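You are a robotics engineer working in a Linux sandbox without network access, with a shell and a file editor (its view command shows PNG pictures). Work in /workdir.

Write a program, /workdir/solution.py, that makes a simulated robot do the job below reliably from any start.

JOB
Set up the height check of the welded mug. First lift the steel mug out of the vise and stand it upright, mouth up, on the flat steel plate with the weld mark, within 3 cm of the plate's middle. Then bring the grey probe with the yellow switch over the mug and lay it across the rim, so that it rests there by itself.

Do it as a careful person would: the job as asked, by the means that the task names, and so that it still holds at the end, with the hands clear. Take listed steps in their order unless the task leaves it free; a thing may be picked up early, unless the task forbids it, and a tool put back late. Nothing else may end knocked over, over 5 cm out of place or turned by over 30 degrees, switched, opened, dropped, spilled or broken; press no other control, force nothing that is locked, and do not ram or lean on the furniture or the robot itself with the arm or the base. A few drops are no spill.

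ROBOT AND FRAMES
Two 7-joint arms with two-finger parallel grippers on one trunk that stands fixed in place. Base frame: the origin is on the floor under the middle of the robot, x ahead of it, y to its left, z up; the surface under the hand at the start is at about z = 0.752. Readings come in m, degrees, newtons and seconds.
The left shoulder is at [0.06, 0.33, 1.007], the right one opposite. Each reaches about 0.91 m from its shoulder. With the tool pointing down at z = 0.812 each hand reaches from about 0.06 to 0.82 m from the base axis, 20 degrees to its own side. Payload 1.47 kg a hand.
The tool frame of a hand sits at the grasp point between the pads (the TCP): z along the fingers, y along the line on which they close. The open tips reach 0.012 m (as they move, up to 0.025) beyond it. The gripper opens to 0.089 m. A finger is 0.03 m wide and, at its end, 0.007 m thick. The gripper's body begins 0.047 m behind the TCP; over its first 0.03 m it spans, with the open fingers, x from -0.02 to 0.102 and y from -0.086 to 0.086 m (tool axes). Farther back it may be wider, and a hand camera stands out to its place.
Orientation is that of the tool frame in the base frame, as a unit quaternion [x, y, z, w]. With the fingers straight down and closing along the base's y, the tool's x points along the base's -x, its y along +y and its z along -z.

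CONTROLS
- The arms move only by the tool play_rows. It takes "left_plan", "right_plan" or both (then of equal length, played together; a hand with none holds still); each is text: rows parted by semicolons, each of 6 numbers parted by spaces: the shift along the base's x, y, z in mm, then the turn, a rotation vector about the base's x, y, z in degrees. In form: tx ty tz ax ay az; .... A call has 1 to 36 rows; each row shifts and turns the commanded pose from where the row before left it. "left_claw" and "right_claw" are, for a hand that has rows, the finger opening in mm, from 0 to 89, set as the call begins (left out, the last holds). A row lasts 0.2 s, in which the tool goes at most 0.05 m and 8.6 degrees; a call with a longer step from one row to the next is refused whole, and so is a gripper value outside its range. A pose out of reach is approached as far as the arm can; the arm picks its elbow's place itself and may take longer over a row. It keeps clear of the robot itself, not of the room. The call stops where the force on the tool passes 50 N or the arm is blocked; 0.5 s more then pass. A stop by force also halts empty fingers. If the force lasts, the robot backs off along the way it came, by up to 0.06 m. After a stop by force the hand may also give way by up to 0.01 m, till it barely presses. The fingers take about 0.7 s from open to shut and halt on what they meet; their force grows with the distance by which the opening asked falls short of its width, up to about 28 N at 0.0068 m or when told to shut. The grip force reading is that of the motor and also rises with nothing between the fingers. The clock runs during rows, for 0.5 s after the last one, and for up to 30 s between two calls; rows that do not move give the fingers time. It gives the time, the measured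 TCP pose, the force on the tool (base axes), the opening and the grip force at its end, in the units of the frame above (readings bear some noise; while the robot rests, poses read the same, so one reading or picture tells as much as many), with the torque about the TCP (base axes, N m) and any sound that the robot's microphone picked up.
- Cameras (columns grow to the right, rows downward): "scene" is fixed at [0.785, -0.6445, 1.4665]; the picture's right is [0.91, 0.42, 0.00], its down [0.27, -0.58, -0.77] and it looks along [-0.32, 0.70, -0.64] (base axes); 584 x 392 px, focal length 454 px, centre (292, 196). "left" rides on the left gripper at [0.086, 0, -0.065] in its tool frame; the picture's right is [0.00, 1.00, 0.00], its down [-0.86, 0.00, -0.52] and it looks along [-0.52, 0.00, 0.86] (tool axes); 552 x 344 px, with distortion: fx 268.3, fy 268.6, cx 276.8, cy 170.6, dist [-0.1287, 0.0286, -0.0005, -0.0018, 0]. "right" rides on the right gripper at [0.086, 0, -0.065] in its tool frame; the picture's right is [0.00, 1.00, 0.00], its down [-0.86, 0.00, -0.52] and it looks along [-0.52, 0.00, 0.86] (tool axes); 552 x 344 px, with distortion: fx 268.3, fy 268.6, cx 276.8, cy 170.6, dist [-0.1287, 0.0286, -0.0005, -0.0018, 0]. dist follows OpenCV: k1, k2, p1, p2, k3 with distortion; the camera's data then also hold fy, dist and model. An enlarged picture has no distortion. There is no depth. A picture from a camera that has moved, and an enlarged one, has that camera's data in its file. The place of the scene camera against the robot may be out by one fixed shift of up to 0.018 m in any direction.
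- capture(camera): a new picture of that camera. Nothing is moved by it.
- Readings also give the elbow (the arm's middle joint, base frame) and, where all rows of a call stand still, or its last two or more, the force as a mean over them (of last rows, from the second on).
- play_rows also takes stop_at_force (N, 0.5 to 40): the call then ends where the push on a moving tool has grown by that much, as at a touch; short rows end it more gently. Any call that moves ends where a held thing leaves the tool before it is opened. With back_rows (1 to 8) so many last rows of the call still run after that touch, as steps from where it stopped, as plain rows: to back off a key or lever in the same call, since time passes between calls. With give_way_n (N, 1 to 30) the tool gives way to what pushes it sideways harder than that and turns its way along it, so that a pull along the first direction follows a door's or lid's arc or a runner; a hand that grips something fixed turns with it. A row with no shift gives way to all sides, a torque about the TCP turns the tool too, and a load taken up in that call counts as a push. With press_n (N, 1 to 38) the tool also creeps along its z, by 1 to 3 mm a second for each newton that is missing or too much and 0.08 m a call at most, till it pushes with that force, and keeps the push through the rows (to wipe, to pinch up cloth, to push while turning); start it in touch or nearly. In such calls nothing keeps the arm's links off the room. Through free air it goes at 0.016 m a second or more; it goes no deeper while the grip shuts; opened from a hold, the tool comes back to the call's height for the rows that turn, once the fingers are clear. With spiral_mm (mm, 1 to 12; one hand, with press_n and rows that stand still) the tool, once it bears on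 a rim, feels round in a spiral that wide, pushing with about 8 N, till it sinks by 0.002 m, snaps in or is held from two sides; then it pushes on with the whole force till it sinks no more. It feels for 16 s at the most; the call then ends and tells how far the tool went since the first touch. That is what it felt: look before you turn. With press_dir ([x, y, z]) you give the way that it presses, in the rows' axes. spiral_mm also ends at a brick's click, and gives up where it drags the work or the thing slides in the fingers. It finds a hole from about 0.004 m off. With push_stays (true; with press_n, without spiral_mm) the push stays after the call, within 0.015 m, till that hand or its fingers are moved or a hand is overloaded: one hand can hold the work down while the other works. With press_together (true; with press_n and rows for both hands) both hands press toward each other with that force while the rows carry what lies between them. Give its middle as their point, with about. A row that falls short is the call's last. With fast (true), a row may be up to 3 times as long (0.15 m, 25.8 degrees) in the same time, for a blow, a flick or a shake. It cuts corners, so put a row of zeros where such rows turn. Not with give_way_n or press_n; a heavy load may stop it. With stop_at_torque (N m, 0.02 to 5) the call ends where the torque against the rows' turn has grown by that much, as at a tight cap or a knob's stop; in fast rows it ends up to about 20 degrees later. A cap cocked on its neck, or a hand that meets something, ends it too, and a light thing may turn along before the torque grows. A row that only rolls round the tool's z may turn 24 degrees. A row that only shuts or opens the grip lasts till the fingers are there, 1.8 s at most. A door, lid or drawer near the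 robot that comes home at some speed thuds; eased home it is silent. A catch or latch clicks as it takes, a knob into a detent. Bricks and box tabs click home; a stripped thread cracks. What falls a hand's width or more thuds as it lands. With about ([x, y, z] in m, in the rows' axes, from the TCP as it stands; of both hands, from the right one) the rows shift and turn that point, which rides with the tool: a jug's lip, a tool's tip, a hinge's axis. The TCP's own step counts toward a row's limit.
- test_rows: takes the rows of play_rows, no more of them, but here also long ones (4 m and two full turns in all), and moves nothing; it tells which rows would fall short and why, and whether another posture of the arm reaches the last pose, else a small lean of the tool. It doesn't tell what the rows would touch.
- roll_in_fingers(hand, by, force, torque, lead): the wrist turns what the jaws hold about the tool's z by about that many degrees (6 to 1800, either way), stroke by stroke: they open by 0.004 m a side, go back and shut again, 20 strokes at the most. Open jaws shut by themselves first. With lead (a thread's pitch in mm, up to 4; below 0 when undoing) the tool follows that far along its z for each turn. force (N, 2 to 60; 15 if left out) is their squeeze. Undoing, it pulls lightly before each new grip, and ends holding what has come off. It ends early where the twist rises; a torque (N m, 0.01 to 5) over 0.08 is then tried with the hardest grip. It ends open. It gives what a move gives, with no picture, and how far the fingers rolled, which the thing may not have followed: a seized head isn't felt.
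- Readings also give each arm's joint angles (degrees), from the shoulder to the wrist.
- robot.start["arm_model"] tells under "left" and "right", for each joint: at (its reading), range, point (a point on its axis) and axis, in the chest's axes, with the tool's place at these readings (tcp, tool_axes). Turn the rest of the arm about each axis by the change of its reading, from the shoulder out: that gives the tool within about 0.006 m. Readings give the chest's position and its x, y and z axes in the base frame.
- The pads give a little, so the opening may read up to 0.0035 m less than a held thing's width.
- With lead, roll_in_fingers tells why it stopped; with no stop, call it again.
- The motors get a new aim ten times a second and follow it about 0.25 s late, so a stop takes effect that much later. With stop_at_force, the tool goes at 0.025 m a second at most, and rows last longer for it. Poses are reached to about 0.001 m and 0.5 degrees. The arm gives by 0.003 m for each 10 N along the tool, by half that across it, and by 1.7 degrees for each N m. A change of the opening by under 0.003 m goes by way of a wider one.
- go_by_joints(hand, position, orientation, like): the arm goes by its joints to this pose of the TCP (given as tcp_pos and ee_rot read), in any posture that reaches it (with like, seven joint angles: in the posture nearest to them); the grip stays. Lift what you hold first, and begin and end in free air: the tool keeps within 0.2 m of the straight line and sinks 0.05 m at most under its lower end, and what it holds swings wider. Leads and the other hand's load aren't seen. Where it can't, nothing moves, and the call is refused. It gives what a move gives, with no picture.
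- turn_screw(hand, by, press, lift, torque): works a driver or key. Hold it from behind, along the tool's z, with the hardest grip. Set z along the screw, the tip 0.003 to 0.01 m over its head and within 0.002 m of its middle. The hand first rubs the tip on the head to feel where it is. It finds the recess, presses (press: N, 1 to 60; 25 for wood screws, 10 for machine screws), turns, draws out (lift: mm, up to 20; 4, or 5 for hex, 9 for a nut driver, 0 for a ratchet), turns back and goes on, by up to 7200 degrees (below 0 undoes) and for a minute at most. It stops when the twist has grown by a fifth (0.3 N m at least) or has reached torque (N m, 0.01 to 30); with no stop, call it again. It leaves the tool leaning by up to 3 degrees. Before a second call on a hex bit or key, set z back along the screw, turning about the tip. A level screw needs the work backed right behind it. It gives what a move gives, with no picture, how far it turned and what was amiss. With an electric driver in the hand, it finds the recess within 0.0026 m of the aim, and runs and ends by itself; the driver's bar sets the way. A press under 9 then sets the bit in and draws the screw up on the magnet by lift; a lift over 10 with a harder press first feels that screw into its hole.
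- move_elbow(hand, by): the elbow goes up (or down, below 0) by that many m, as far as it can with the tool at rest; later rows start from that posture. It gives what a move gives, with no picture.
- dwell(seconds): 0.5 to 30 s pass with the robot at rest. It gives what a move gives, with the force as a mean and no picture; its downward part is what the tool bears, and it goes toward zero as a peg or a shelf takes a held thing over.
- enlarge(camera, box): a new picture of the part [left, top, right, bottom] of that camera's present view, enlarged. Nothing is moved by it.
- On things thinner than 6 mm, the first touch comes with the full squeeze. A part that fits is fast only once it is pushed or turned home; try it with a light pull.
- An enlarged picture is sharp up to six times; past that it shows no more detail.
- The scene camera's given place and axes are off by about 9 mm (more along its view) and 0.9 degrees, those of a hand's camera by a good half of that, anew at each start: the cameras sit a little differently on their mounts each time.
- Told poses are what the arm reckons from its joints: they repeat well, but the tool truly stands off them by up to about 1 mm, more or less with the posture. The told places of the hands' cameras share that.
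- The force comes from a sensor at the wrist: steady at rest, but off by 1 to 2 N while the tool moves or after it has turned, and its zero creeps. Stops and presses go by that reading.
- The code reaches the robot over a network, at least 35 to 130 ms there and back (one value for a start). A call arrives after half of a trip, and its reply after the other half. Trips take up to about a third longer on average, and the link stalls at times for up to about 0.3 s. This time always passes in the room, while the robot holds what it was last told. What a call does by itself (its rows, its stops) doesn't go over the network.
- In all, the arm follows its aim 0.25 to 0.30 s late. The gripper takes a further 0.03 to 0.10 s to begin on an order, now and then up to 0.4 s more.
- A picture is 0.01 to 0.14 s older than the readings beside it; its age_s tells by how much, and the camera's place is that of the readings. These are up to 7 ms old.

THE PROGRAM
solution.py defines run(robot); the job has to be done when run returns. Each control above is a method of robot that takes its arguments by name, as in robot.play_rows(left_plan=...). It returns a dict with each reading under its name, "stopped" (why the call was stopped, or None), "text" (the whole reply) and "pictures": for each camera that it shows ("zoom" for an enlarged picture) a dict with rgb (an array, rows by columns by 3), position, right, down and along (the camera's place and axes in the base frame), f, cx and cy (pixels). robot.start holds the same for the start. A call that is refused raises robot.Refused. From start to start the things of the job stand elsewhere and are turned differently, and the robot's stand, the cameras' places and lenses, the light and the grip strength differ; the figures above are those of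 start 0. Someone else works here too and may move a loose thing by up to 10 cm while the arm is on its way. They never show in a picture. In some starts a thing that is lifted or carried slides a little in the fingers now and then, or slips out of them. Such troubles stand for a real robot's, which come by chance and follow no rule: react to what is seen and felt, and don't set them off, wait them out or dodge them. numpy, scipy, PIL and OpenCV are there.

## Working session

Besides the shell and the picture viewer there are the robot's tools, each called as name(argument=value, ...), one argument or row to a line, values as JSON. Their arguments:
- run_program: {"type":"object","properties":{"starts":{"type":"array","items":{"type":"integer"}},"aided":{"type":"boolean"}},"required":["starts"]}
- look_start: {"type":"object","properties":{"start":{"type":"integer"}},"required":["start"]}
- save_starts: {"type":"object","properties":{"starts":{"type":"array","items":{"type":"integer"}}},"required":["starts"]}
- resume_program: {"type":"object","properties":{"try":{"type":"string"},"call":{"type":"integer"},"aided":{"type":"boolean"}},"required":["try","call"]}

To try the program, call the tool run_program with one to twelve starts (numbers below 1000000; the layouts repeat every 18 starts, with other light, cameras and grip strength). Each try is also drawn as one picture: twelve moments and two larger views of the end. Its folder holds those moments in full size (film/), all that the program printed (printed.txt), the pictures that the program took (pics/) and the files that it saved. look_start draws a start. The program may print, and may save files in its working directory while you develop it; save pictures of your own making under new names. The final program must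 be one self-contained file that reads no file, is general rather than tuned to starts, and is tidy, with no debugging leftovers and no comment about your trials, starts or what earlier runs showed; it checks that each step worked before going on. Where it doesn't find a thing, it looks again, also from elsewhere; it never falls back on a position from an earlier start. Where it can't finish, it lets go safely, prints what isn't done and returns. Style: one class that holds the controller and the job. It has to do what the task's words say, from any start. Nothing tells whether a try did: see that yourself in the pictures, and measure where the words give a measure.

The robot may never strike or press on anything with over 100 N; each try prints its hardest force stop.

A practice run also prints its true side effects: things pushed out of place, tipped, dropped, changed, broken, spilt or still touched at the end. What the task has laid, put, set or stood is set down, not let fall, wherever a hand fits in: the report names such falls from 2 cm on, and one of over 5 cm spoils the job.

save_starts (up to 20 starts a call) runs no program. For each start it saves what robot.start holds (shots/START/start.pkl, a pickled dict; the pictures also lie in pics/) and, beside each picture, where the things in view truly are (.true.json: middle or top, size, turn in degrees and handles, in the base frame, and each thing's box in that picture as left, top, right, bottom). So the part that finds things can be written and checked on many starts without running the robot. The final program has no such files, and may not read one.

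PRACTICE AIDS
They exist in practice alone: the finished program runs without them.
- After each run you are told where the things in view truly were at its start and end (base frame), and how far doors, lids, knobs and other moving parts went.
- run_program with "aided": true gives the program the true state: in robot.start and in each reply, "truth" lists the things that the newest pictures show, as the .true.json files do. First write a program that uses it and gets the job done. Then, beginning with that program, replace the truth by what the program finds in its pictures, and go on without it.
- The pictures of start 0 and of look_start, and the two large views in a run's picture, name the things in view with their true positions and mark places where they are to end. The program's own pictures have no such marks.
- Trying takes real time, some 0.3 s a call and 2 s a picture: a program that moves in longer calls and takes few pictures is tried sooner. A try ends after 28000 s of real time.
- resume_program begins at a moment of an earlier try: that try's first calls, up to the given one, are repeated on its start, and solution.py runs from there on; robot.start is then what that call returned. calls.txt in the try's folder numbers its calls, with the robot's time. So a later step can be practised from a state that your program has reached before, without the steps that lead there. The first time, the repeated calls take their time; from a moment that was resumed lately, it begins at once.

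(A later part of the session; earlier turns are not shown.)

View /workdir/runs/029_start127/film.png

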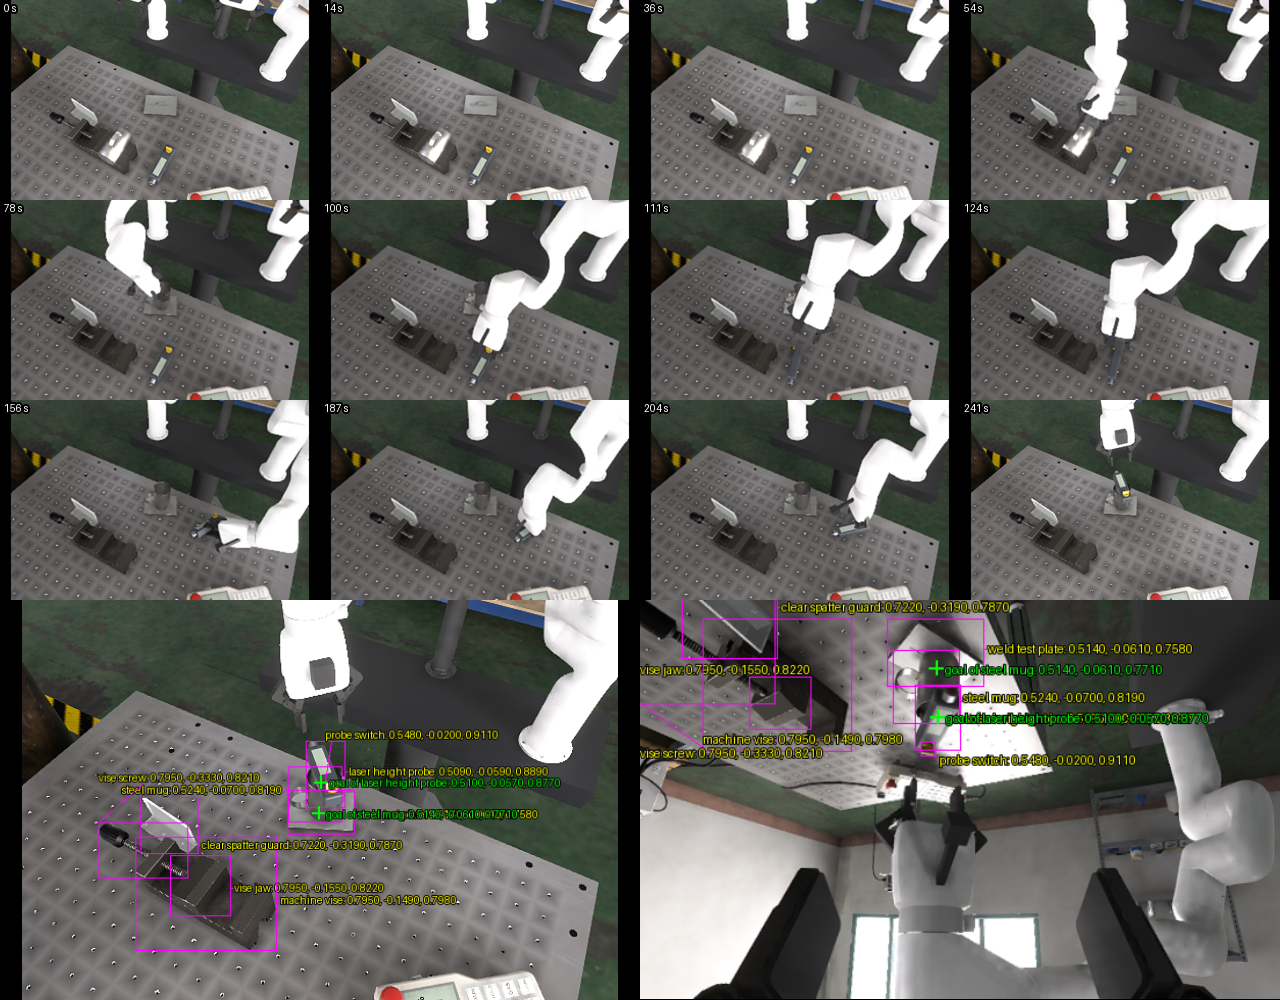

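View /workdir/runs/029_start131/film.png

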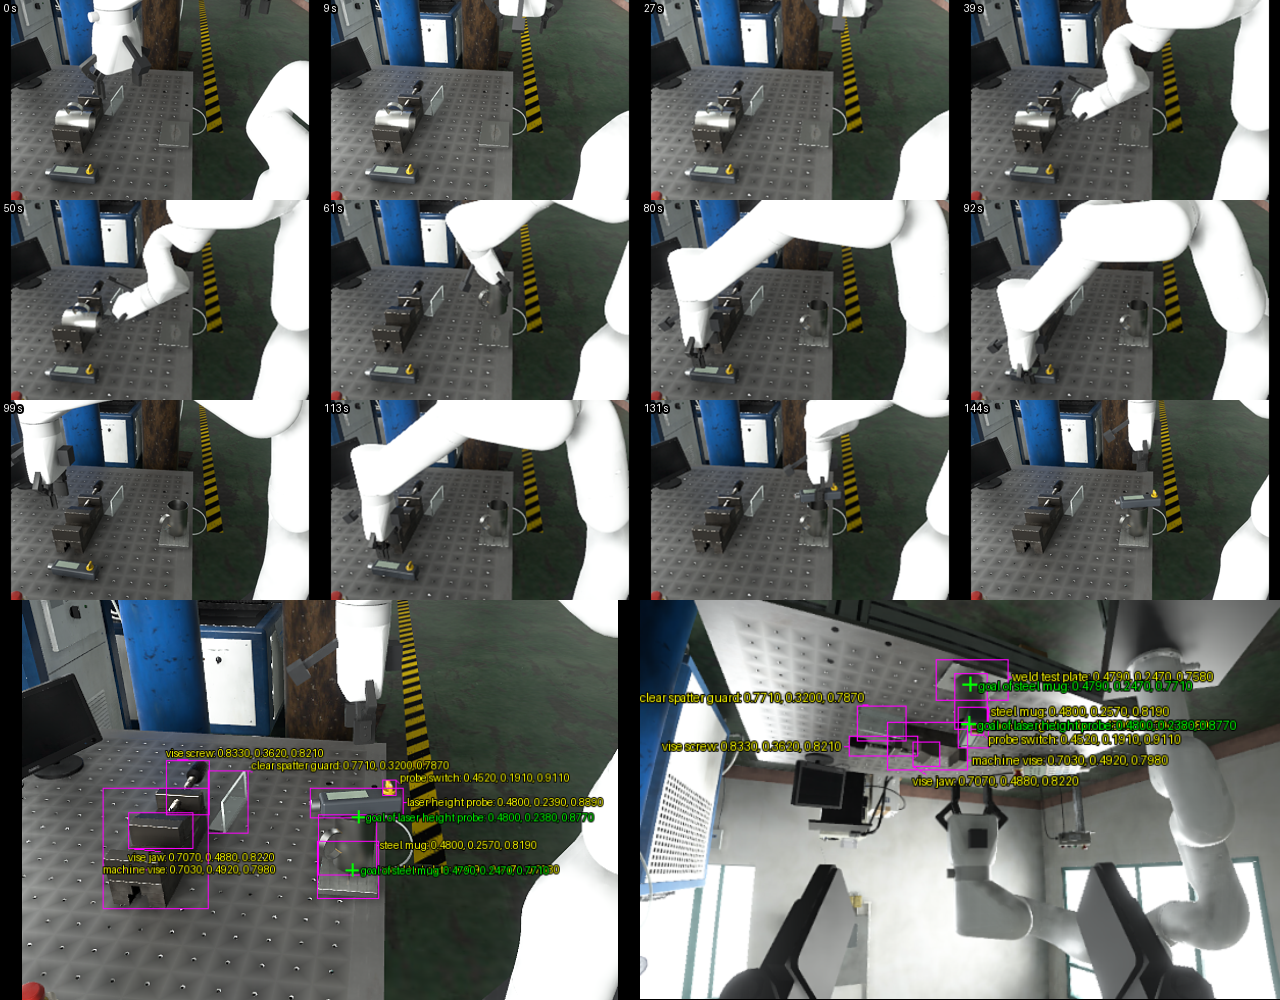

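run_program(
  starts=[135,136,137,138,139,140,141,142,143],
)

```text
start 135: the program ran to its end; ended at 124 s after 93 calls; force stops 0; side effects: none; picture: runs/030_start135/film.png
truly, at the start (base frame, m): steel mug middle [0.686, -0.089, 0.856], turned 90.0 degrees; weld test plate middle [0.412, 0.035, 0.758], turned 41.0 degrees; laser height probe middle [0.646, 0.07, 0.767], turned 0.0 degrees; clear spatter guard middle [0.622, -0.319, 0.787], turned -96.0 degrees; vise jaw middle [0.695, -0.155, 0.822], slid to 0.0 (shut -0.07, open 0.036); vise screw middle [0.695, -0.333, 0.821], turned to 0.0 degrees (shut 0.0, open 360.0); machine vise middle [0.695, -0.149, 0.798], turned -90.0 degrees; probe switch middle [0.59, 0.07, 0.789], turned to 0.0 degrees (shut 0.0, open 60.0); pendant enabling button middle [0.655, 0.245, 0.796], slid to -0.0 (shut 0.0, open 0.003); HOLD key middle [0.621, 0.356, 0.812], slid to -0.0 (shut 0.0, open 0.002); GAS key middle [0.603, 0.379, 0.812], slid to -0.0 (shut 0.0, open 0.002); RUN key middle [0.638, 0.334, 0.812], slid to -0.0 (shut 0.0, open 0.002); CLEAR key middle [0.586, 0.401, 0.812], slid to -0.0 (shut 0.0, open 0.002)
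truly, at the end (base frame, m): steel mug middle [0.425, 0.042, 0.819], turned 29.0 degrees; weld test plate middle [0.412, 0.035, 0.758], turned 41.0 degrees; laser height probe middle [0.409, 0.033, 0.889], turned 0.0 degrees; probe switch middle [0.354, 0.032, 0.911], turned to 0.0 degrees (shut 0.0, open 60.0); pendant enabling button middle [0.655, 0.245, 0.796], slid to -0.0 (shut 0.0, open 0.003); vise jaw middle [0.695, -0.155, 0.822], slid to 0.0 (shut -0.07, open 0.036); pendant stop button middle [0.71, 0.221, 0.836], slid to 0.0 (shut 0.0, open 0.006); machine vise middle [0.695, -0.149, 0.798], turned -90.0 degrees; RUN key middle [0.638, 0.334, 0.812], slid to -0.0 (shut 0.0, open 0.002); HOLD key middle [0.621, 0.356, 0.812], slid to -0.0 (shut 0.0, open 0.002)
truly, parts that move: vise jaw slides from -70 (shut) to 36 (open) mm: 0 at the start, 0 to 0 on the way, 0 at the end; vise screw turns from 0 (shut) to 360 (open) degrees: 0 at the start, 0 to 0 on the way, 0 at the end; probe switch turns from 0 (shut) to 60 (open) degrees: 0 at the start, 0 to 0 on the way, 0 at the end; pendant enabling button slides from 0 (shut) to 3 (open) mm: -0 at the start, -0 to -0 on the way, -0 at the end; HOLD key slides from 0 (shut) to 2 (open) mm: -0 at the start, -0 to -0 on the way, -0 at the end; GAS key slides from 0 (shut) to 2 (open) mm: -0 at the start, -0 to -0 on the way, -0 at the end; RUN key slides from 0 (shut) to 2 (open) mm: -0 at the start, -0 to -0 on the way, -0 at the end; CLEAR key slides from 0 (shut) to 2 (open) mm: -0 at the start, -0 to -0 on the way, -0 at the end
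The mug stands on the plate and the probe lies across its rim.

start 136: the program ran to its end; ended at 130 s after 94 calls; force stops 0; side effects: none; picture: runs/030_start136/film.png
truly, at the start (base frame, m): steel mug middle [0.786, -0.089, 0.856], turned 90.0 degrees; weld test plate middle [0.477, 0.077, 0.758], turned -54.0 degrees; laser height probe middle [0.746, 0.07, 0.767], turned 0.0 degrees
truly, at the end (base frame, m): steel mug middle [0.487, 0.068, 0.819], turned -46.0 degrees; weld test plate middle [0.477, 0.077, 0.758], turned -54.0 degrees; laser height probe middle [0.473, 0.082, 0.889], turned 15.0 degrees; probe switch middle [0.419, 0.068, 0.911], turned to 0.0 degrees (shut 0.0, open 60.0); pendant enabling button middle [0.755, 0.245, 0.796], slid to -0.0 (shut 0.0, open 0.003); pendant stop button middle [0.81, 0.221, 0.836], slid to 0.0 (shut 0.0, open 0.006)
truly, parts that move: vise jaw slides from -70 (shut) to 36 (open) mm: 0 at the start, 0 to 0 on the way, 0 at the end; probe switch turns from 0 (shut) to 60 (open) degrees: 0 at the start, 0 to 0 on the way, 0 at the end; vise screw turns from 0 (shut) to 360 (open) degrees: 0 at the start, 0 to 0 on the way, 0 at the end; pendant stop button slides from 0 (shut) to 6 (open) mm: 0 at the start, 0 to 0 on the way, 0 at the end; pendant enabling button slides from 0 (shut) to 3 (open) mm: -0 at the start, -0 to -0 on the way, -0 at the end; RUN key slides from 0 (shut) to 2 (open) mm: -0 at the start, -0 to -0 on the way, -0 at the end; pendant mode switch turns from 0 (shut) to 60 (open) degrees: 0 at the start, 0 to 0 on the way, 0 at the end; SPEED key slides from 0 (shut) to 2 (open) mm: -0 at the start, -0 to -0 on the way, -0 at the end
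The mug stands on the plate and the probe lies across its rim.

start 137: the program ran to its end; ended at 126 s after 92 calls; force stops 0; side effects: none; picture: runs/030_start137/film.png
truly, at the start (base frame, m): steel mug middle [0.786, -0.039, 0.856], turned 90.0 degrees; weld test plate middle [0.543, -0.033, 0.758], turned -106.0 degrees; laser height probe middle [0.746, 0.12, 0.767], turned 0.0 degrees
truly, at the end (base frame, m): steel mug middle [0.548, -0.045, 0.819], turned -74.0 degrees; weld test plate middle [0.543, -0.033, 0.758], turned -106.0 degrees; laser height probe middle [0.543, -0.024, 0.889], turned 0.0 degrees; probe switch middle [0.488, -0.025, 0.911], turned to 0.0 degrees (shut 0.0, open 60.0); vise jaw middle [0.795, -0.105, 0.822], slid to 0.0 (shut -0.07, open 0.036); machine vise middle [0.795, -0.099, 0.798], turned -90.0 degrees; clear spatter guard middle [0.722, -0.269, 0.787], turned -96.0 degrees; vise screw middle [0.795, -0.283, 0.821], turned to 0.0 degrees (shut 0.0, open 360.0)
truly, parts that move: vise jaw slides from -70 (shut) to 36 (open) mm: 0 at the start, 0 to 0 on the way, 0 at the end; probe switch turns from 0 (shut) to 60 (open) degrees: 0 at the start, 0 to 0 on the way, 0 at the end; vise screw turns from 0 (shut) to 360 (open) degrees: 0 at the start, 0 to 0 on the way, 0 at the end; pendant stop button slides from 0 (shut) to 6 (open) mm: 0 at the start, 0 to 0 on the way, 0 at the end; pendant enabling button slides from 0 (shut) to 3 (open) mm: -0 at the start, -0 to -0 on the way, -0 at the end; RUN key slides from 0 (shut) to 2 (open) mm: -0 at the start, -0 to -0 on the way, -0 at the end; pendant mode switch turns from 0 (shut) to 60 (open) degrees: 0 at the start, 0 to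 0 on the way, 0 at the end; SPEED key slides from 0 (shut) to 2 (open) mm: -0 at the start, -0 to -0 on the way, -0 at the end
The mug stands on the plate and the probe lies across its rim.

start 138: the program ran to its end; ended at 129 s after 96 calls; force stops 0; side effects: none; picture: runs/030_start138/film.png
truly, at the start (base frame, m): steel mug middle [0.786, -0.089, 0.856], turned 90.0 degrees; weld test plate middle [0.494, -0.211, 0.758], turned 134.0 degrees; laser height probe middle [0.745, 0.07, 0.767], turned 0.0 degrees; probe switch middle [0.69, 0.07, 0.789], turned to 0.0 degrees (shut 0.0, open 60.0)
truly, at the end (base frame, m): steel mug middle [0.505, -0.218, 0.819], turned -31.0 degrees; weld test plate middle [0.494, -0.211, 0.758], turned 134.0 degrees; laser height probe middle [0.491, -0.207, 0.889], turned -45.0 degrees; probe switch middle [0.452, -0.168, 0.911], turned to 0.0 degrees (shut 0.0, open 60.0); clear spatter guard middle [0.722, -0.319, 0.787], turned -96.0 degrees; vise jaw middle [0.795, -0.155, 0.822], slid to 0.0 (shut -0.07, open 0.036); machine vise middle [0.795, -0.149, 0.798], turned -90.0 degrees; vise screw middle [0.795, -0.333, 0.821], turned to 0.0 degrees (shut 0.0, open 360.0)
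truly, parts that move: probe switch turns from 0 (shut) to 60 (open) degrees: 0 at the start, 0 to 0 on the way, 0 at the end; vise jaw slides from -70 (shut) to 36 (open) mm: 0 at the start, 0 to 0 on the way, 0 at the end; vise screw turns from 0 (shut) to 360 (open) degrees: 0 at the start, 0 to 0 on the way, 0 at the end; pendant stop button slides from 0 (shut) to 6 (open) mm: 0 at the start, 0 to 0 on the way, 0 at the end; pendant enabling button slides from 0 (shut) to 3 (open) mm: -0 at the start, -0 to -0 on the way, -0 at the end; RUN key slides from 0 (shut) to 2 (open) mm: -0 at the start, -0 to -0 on the way, -0 at the end; pendant mode switch turns from 0 (shut) to 60 (open) degrees: 0 at the start, 0 to 0 on the way, 0 at the end; SPEED key slides from 0 (shut) to 2 (open) mm: -0 at the start, -0 to -0 on the way, -0 at the end
The mug stands on the plate and the probe lies across its rim.

start 139: the program ran to its end; ended at 126 s after 96 calls; force stops 0; side effects: none; picture: runs/030_start139/film.png
truly, at the start (base frame, m): steel mug middle [0.786, -0.039, 0.856], turned 90.0 degrees; weld test plate middle [0.487, -0.251, 0.758], turned -145.0 degrees; laser height probe middle [0.746, 0.12, 0.767], turned 0.0 degrees; probe switch middle [0.69, 0.12, 0.789], turned to 0.0 degrees (shut 0.0, open 60.0)
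truly, at the end (base frame, m): steel mug middle [0.501, -0.251, 0.819], turned 0.0 degrees; weld test plate middle [0.487, -0.251, 0.758], turned -145.0 degrees; laser height probe middle [0.484, -0.251, 0.889], turned -45.0 degrees; probe switch middle [0.444, -0.212, 0.911], turned to 0.0 degrees (shut 0.0, open 60.0); clear spatter guard middle [0.722, -0.269, 0.787], turned -96.0 degrees; vise screw middle [0.795, -0.283, 0.821], turned to 0.0 degrees (shut 0.0, open 360.0); vise jaw middle [0.795, -0.105, 0.822], slid to 0.0 (shut -0.07, open 0.036); machine vise middle [0.795, -0.099, 0.798], turned -90.0 degrees
truly, parts that move: probe switch turns from 0 (shut) to 60 (open) degrees: 0 at the start, 0 to 0 on the way, 0 at the end; vise jaw slides from -70 (shut) to 36 (open) mm: 0 at the start, 0 to 0 on the way, 0 at the end; vise screw turns from 0 (shut) to 360 (open) degrees: 0 at the start, 0 to 0 on the way, 0 at the end; pendant stop button slides from 0 (shut) to 6 (open) mm: 0 at the start, 0 to 0 on the way, 0 at the end; pendant enabling button slides from 0 (shut) to 3 (open) mm: -0 at the start, -0 to -0 on the way, -0 at the end; RUN key slides from 0 (shut) to 2 (open) mm: -0 at the start, -0 to -0 on the way, -0 at the end; pendant mode switch turns from 0 (shut) to 60 (open) degrees: 0 at the start, 0 to 0 on the way, 0 at the end; SPEED key slides from 0 (shut) to 2 (open) mm: -0 at the start, -0 to -0 on the way, -0 at the end
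The mug stands on the plate and the probe lies across its rim.

start 140: the program ran to its end; ended at 133 s after 95 calls; force stops 0; side effects: none; picture: runs/030_start140/film.png
truly, at the start (base frame, m): steel mug middle [0.736, 0.061, 0.856], turned 90.0 degrees; weld test plate middle [0.526, -0.176, 0.758], turned 111.0 degrees; laser height probe middle [0.696, 0.22, 0.767], turned 0.0 degrees
truly, at the end (base frame, m): steel mug middle [0.537, -0.185, 0.819], turned -45.0 degrees; weld test plate middle [0.526, -0.176, 0.758], turned 111.0 degrees; laser height probe middle [0.524, -0.172, 0.889], turned -45.0 degrees; probe switch middle [0.485, -0.132, 0.911], turned to 0.0 degrees (shut 0.0, open 60.0); clear spatter guard middle [0.672, -0.169, 0.787], turned -96.0 degrees; vise screw middle [0.745, -0.183, 0.821], turned to 0.0 degrees (shut 0.0, open 360.0); vise jaw middle [0.745, -0.005, 0.822], slid to 0.0 (shut -0.07, open 0.036); machine vise middle [0.745, 0.001, 0.798], turned -90.0 degrees
truly, parts that move: vise jaw slides from -70 (shut) to 36 (open) mm: 0 at the start, 0 to 0 on the way, 0 at the end; probe switch turns from 0 (shut) to 60 (open) degrees: 0 at the start, 0 to 0 on the way, 0 at the end; vise screw turns from 0 (shut) to 360 (open) degrees: 0 at the start, 0 to 0 on the way, 0 at the end; pendant stop button slides from 0 (shut) to 6 (open) mm: 0 at the start, 0 to 0 on the way, 0 at the end; pendant enabling button slides from 0 (shut) to 3 (open) mm: -0 at the start, -0 to -0 on the way, -0 at the end; RUN key slides from 0 (shut) to 2 (open) mm: -0 at the start, -0 to -0 on the way, -0 at the end; pendant mode switch turns from 0 (shut) to 60 (open) degrees: 0 at the start, 0 to 0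 on the way, 0 at the end; SPEED key slides from 0 (shut) to 2 (open) mm: -0 at the start, -0 to -0 on the way, -0 at the end
The mug stands on the plate and the probe lies across its rim.

start 141: the program ran to its end; ended at 132 s after 95 calls; force stops 0; side effects: none; picture: runs/030_start141/film.png
truly, at the start (base frame, m): steel mug middle [0.786, -0.039, 0.856], turned 90.0 degrees; weld test plate middle [0.471, -0.096, 0.758], turned -147.0 degrees; laser height probe middle [0.745, 0.12, 0.767], turned 0.0 degrees; clear spatter guard middle [0.722, -0.269, 0.787], turned -96.0 degrees; vise jaw middle [0.795, -0.105, 0.822], slid to 0.0 (shut -0.07, open 0.036)
truly, at the end (base frame, m): steel mug middle [0.485, -0.095, 0.819], turned 1.0 degrees; weld test plate middle [0.471, -0.096, 0.758], turned -147.0 degrees; laser height probe middle [0.466, -0.095, 0.889], turned 0.0 degrees; probe switch middle [0.41, -0.096, 0.911], turned to 0.0 degrees (shut 0.0, open 60.0); clear spatter guard middle [0.722, -0.269, 0.787], turned -96.0 degrees; vise jaw middle [0.795, -0.105, 0.822], slid to 0.0 (shut -0.07, open 0.036); machine vise middle [0.795, -0.099, 0.798], turned -90.0 degrees
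truly, parts that move: vise jaw slides from -70 (shut) to 36 (open) mm: 0 at the start, 0 to 0 on the way, 0 at the end; probe switch turns from 0 (shut) to 60 (open) degrees: 0 at the start, 0 to 0 on the way, 0 at the end; vise screw turns from 0 (shut) to 360 (open) degrees: 0 at the start, 0 to 0 on the way, 0 at the end; pendant stop button slides from 0 (shut) to 6 (open) mm: 0 at the start, 0 to 0 on the way, 0 at the end; pendant enabling button slides from 0 (shut) to 3 (open) mm: -0 at the start, -0 to -0 on the way, -0 at the end; RUN key slides from 0 (shut) to 2 (open) mm: -0 at the start, -0 to -0 on the way, -0 at the end; pendant mode switch turns from 0 (shut) to 60 (open) degrees: 0 at the start, 0 to 0 on the way, 0 at the end; SPEED key slides from 0 (shut) to 2 (open) mm: -0 at the start, -0 to -0 on the way, -0 at the end
The mug stands on the plate and the probe lies across its rim.

start 142: the program ran to its end; ended at 125 s after 95 calls; force stops 0; side effects: none; picture: runs/030_start142/film.png
truly, at the start (base frame, m): steel mug middle [0.786, -0.039, 0.856], turned 90.0 degrees; weld test plate middle [0.598, -0.136, 0.758], turned -109.0 degrees; laser height probe middle [0.746, 0.12, 0.767], turned 0.0 degrees
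truly, at the end (base frame, m): steel mug middle [0.603, -0.149, 0.819], turned -76.0 degrees; weld test plate middle [0.598, -0.136, 0.758], turned -109.0 degrees; laser height probe middle [0.599, -0.13, 0.889], turned -45.0 degrees; probe switch middle [0.559, -0.091, 0.911], turned to 0.0 degrees (shut 0.0, open 60.0); vise jaw middle [0.795, -0.105, 0.822], slid to 0.0 (shut -0.07, open 0.036); machine vise middle [0.795, -0.099, 0.798], turned -90.0 degrees; clear spatter guard middle [0.722, -0.269, 0.787], turned -96.0 degrees; vise screw middle [0.795, -0.283, 0.821], turned to 0.0 degrees (shut 0.0, open 360.0)
truly, parts that move: vise jaw slides from -70 (shut) to 36 (open) mm: 0 at the start, 0 to 0 on the way, 0 at the end; probe switch turns from 0 (shut) to 60 (open) degrees: 0 at the start, 0 to 0 on the way, 0 at the end; vise screw turns from 0 (shut) to 360 (open) degrees: 0 at the start, 0 to 0 on the way, 0 at the end; pendant stop button slides from 0 (shut) to 6 (open) mm: 0 at the start, 0 to 0 on the way, 0 at the end; pendant enabling button slides from 0 (shut) to 3 (open) mm: -0 at the start, -0 to -0 on the way, -0 at the end; RUN key slides from 0 (shut) to 2 (open) mm: -0 at the start, -0 to -0 on the way, -0 at the end; pendant mode switch turns from 0 (shut) to 60 (open) degrees: 0 at the start, 0 to 0 on the way, 0 at the end; SPEED key slides from 0 (shut) to 2 (open) mm: -0 at the start, -0 to -0 on the way, -0 at the end
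The mug stands on the plate and the probe lies across its rim.

start 143: the program ran to its end; ended at 128 s after 96 calls; force stops 0; side effects: none; picture: runs/030_start143/film.png
truly, at the start (base frame, m): steel mug middle [0.786, -0.089, 0.856], turned 90.0 degrees; weld test plate middle [0.524, -0.222, 0.758], turned -168.0 degrees; laser height probe middle [0.746, 0.07, 0.767], turned 0.0 degrees; probe switch middle [0.69, 0.07, 0.789], turned to 0.0 degrees (shut 0.0, open 60.0)
truly, at the end (base frame, m): steel mug middle [0.529, -0.209, 0.819], turned 76.0 degrees; weld test plate middle [0.524, -0.222, 0.758], turned -168.0 degrees; laser height probe middle [0.526, -0.228, 0.889], turned -46.0 degrees; probe switch middle [0.487, -0.188, 0.911], turned to 0.0 degrees (shut 0.0, open 60.0); clear spatter guard middle [0.722, -0.319, 0.787], turned -96.0 degrees; vise jaw middle [0.795, -0.155, 0.822], slid to 0.0 (shut -0.07, open 0.036); vise screw middle [0.795, -0.333, 0.821], turned to 0.0 degrees (shut 0.0, open 360.0); machine vise middle [0.795, -0.149, 0.798], turned -90.0 degrees
truly, parts that move: probe switch turns from 0 (shut) to 60 (open) degrees: 0 at the start, 0 to 0 on the way, 0 at the end; vise jaw slides from -70 (shut) to 36 (open) mm: 0 at the start, 0 to 0 on the way, 0 at the end; vise screw turns from 0 (shut) to 360 (open) degrees: 0 at the start, 0 to 0 on the way, 0 at the end; pendant stop button slides from 0 (shut) to 6 (open) mm: 0 at the start, 0 to 0 on the way, 0 at the end; pendant enabling button slides from 0 (shut) to 3 (open) mm: -0 at the start, -0 to -0 on the way, -0 at the end; RUN key slides from 0 (shut) to 2 (open) mm: -0 at the start, -0 to -0 on the way, -0 at the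 end; pendant mode switch turns from 0 (shut) to 60 (open) degrees: 0 at the start, 0 to 0 on the way, 0 at the end; SPEED key slides from 0 (shut) to 2 (open) mm: -0 at the start, -0 to -0 on the way, -0 at the end
The mug stands on the plate and the probe lies across its rim.
```

```bash
cd /workdir && ls runs/029_start127 && python - <<'E'
import numpy as np
R={126:((.489,-.212),(.474,-.21),(.471,-.214),0),127:((.524,-.07),(.514,-.061),(.509,-.059),-45),128:((.509,-.008),(.516,.005),(.52,.009),-121),
129:((.546,-.09),(.537,-.081),(.532,-.079),-44),130:((.494,-.004),(.482,.003),(.477,.006),-30),131:((.48,.257),(.479,.247),(.48,.239),90),
132:((.485,-.273),(.47,-.276),(.467,-.281),15),133:((.464,-.215),(.45,-.216),(.447,-.216),2),134:((.494,-.149),(.481,-.149),(.476,-.144),-15),
135:((.425,.042),(.412,.035),(.409,.033),29),136:((.487,.068),(.477,.077),(.473,.082),-46),137:((.548,-.045),(.543,-.033),(.543,-.024),-74),
138:((.505,-.218),(.494,-.211),(.491,-.207),-31),139:((.501,-.251),(.487,-.251),(.484,-.251),0),140:((.537,-.185),(.526,-.176),(.524,-.172),-45),
141:((.485,-.095),(.471,-.096),(.466,-.095),1),142:((.603,-.149),(.598,-.136),(.599,-.13),-76),143:((.529,-.209),(.524,-.222),(.526,-.228),76)}
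for k,(m,p,q,a) in R.items():
    m,p,q=map(np.array,(m,p,q)); ax=m-.0195*np.array([np.cos(np.radians(a)),np.sin(np.radians(a))])
    print(k,'middle-plate %.0f  axis-plate %.0f  probe-axis %.0f mm'%tuple(1000*np.linalg.norm(v) for v in (m-p,ax-p,q-ax)))
E
for s in 127 131; do echo == $s; cut -c1-150 runs/029_start$s/calls.txt | grep -n -i -v 'enlarge\|capture' | sed -n '18,60p'; done
```

```text
calls.txt
film
film.png
pics
printed.txt
solution.py
126 middle-plate 15  axis-plate 5  probe-axis 3 mm
127 middle-plate 13  axis-plate 6  probe-axis 3 mm
128 middle-plate 15  axis-plate 5  probe-axis 1 mm
129 middle-plate 13  axis-plate 7  probe-axis 3 mm
130 middle-plate 14  axis-plate 6  probe-axis 0 mm
131 middle-plate 10  axis-plate 10  probe-axis 1 mm
132 middle-plate 15  axis-plate 4  probe-axis 3 mm
133 middle-plate 14  axis-plate 5  probe-axis 3 mm
134 middle-plate 13  axis-plate 8  probe-axis 1 mm
135 middle-plate 15  axis-plate 5  probe-axis 1 mm
136 middle-plate 13  axis-plate 6  probe-axis 0 mm
137 middle-plate 13  axis-plate 7  probe-axis 2 mm
138 middle-plate 13  axis-plate 6  probe-axis 3 mm
139 middle-plate 14  axis-plate 6  probe-axis 3 mm
140 middle-plate 14  axis-plate 6  probe-axis 1 mm
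141 middle-plate 14  axis-plate 6  probe-axis 1 mm
142 middle-plate 14  axis-plate 6  probe-axis 1 mm
143 middle-plate 14  axis-plate 6  probe-axis 2 mm
== 127
45:45 71.4 s play_rows
49:49 73.3 s play_rows
50:50 78.0 s play_rows
54:54 80.1 s play_rows
55:55 81.7 s play_rows
59:59 85.4 s play_rows
60:60 87.6 s go_by_joints
61:61 90.3 s go_by_joints
62:62 92.3 s play_rows
66:66 95.9 s play_rows
67:67 96.7 s play_rows
71:71 99.8 s play_rows
72:72 100.6 s play_rows
73:73 103.7 s play_rows
74:74 105.2 s play_rows
75:75 108.1 s play_rows
76:76 109.3 s play_rows
77:77 110.9 s play_rows
78:78 112.2 s play_rows
93:93 121.0 s go_by_joints
94:94 122.2 s go_by_joints
95:95 124.0 s play_rows
99:99 128.3 s play_rows
100:100 129.3 s play_rows
104:104 133.5 s play_rows
105:105 134.3 s play_rows
106:106 137.3 s play_rows
107:107 138.4 s play_rows
108:108 141.6 s play_rows
112:112 146.8 s play_rows
116:116 148.6 s play_rows
117:117 155.7 s play_rows
121:121 157.7 s play_rows
122:122 159.3 s play_rows
129:129 167.9 s go_by_joints
130:130 169.9 s play_rows
131:131 171.8 s go_by_joints
132:132 173.8 s play_rows
136:136 177.3 s play_rows
137:137 178.1 s play_rows
141:141 181.3 s play_rows
142:142 182.1 s play_rows
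143:143 185.2 s play_rows
== 131
44:44 56.0 s play_rows
48:48 61.1 s play_rows
52:52 62.8 s play_rows
53:53 67.4 s play_rows
57:57 69.1 s play_rows
58:58 70.8 s play_rows
62:62 74.0 s play_rows
63:63 75.8 s go_by_joints
64:64 77.7 s play_rows
71:71 83.1 s play_rows
72:72 83.9 s play_rows
76:76 87.0 s play_rows
77:77 87.8 s play_rows
78:78 90.7 s play_rows
79:79 92.2 s play_rows
80:80 94.8 s play_rows
81:81 96.0 s play_rows
82:82 97.4 s play_rows
83:83 98.6 s play_rows
100:100 107.4 s go_by_joints
101:101 109.2 s play_rows
105:105 113.0 s play_rows
106:106 113.8 s play_rows
110:110 117.7 s play_rows
111:111 118.4 s play_rows
112:112 121.4 s play_rows
113:113 122.5 s play_rows
114:114 125.7 s play_rows
118:118 130.8 s play_rows
122:122 132.9 s play_rows
123:123 134.9 s play_rows
127:127 137.2 s play_rows
128:128 138.7 s play_rows
132:132 143.5 s play_rows
```

```bash
cd /workdir && cat dev/s0_head.py dev/s1_eyes.py dev/s2_arms.py dev/s3_job.py | grep -v '#DEV' | cmp - solution.py && echo same; grep -n -i 'truth\|open(\|pickle\|imwrite\|start [0-9]\|trial\|debug' solution.py; python -m pyflakes solution.py 2>&1 | head; cp solution.py dev/solution_v2_18of18.py
```

```text
same
python3.13: No module named pyflakes
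```

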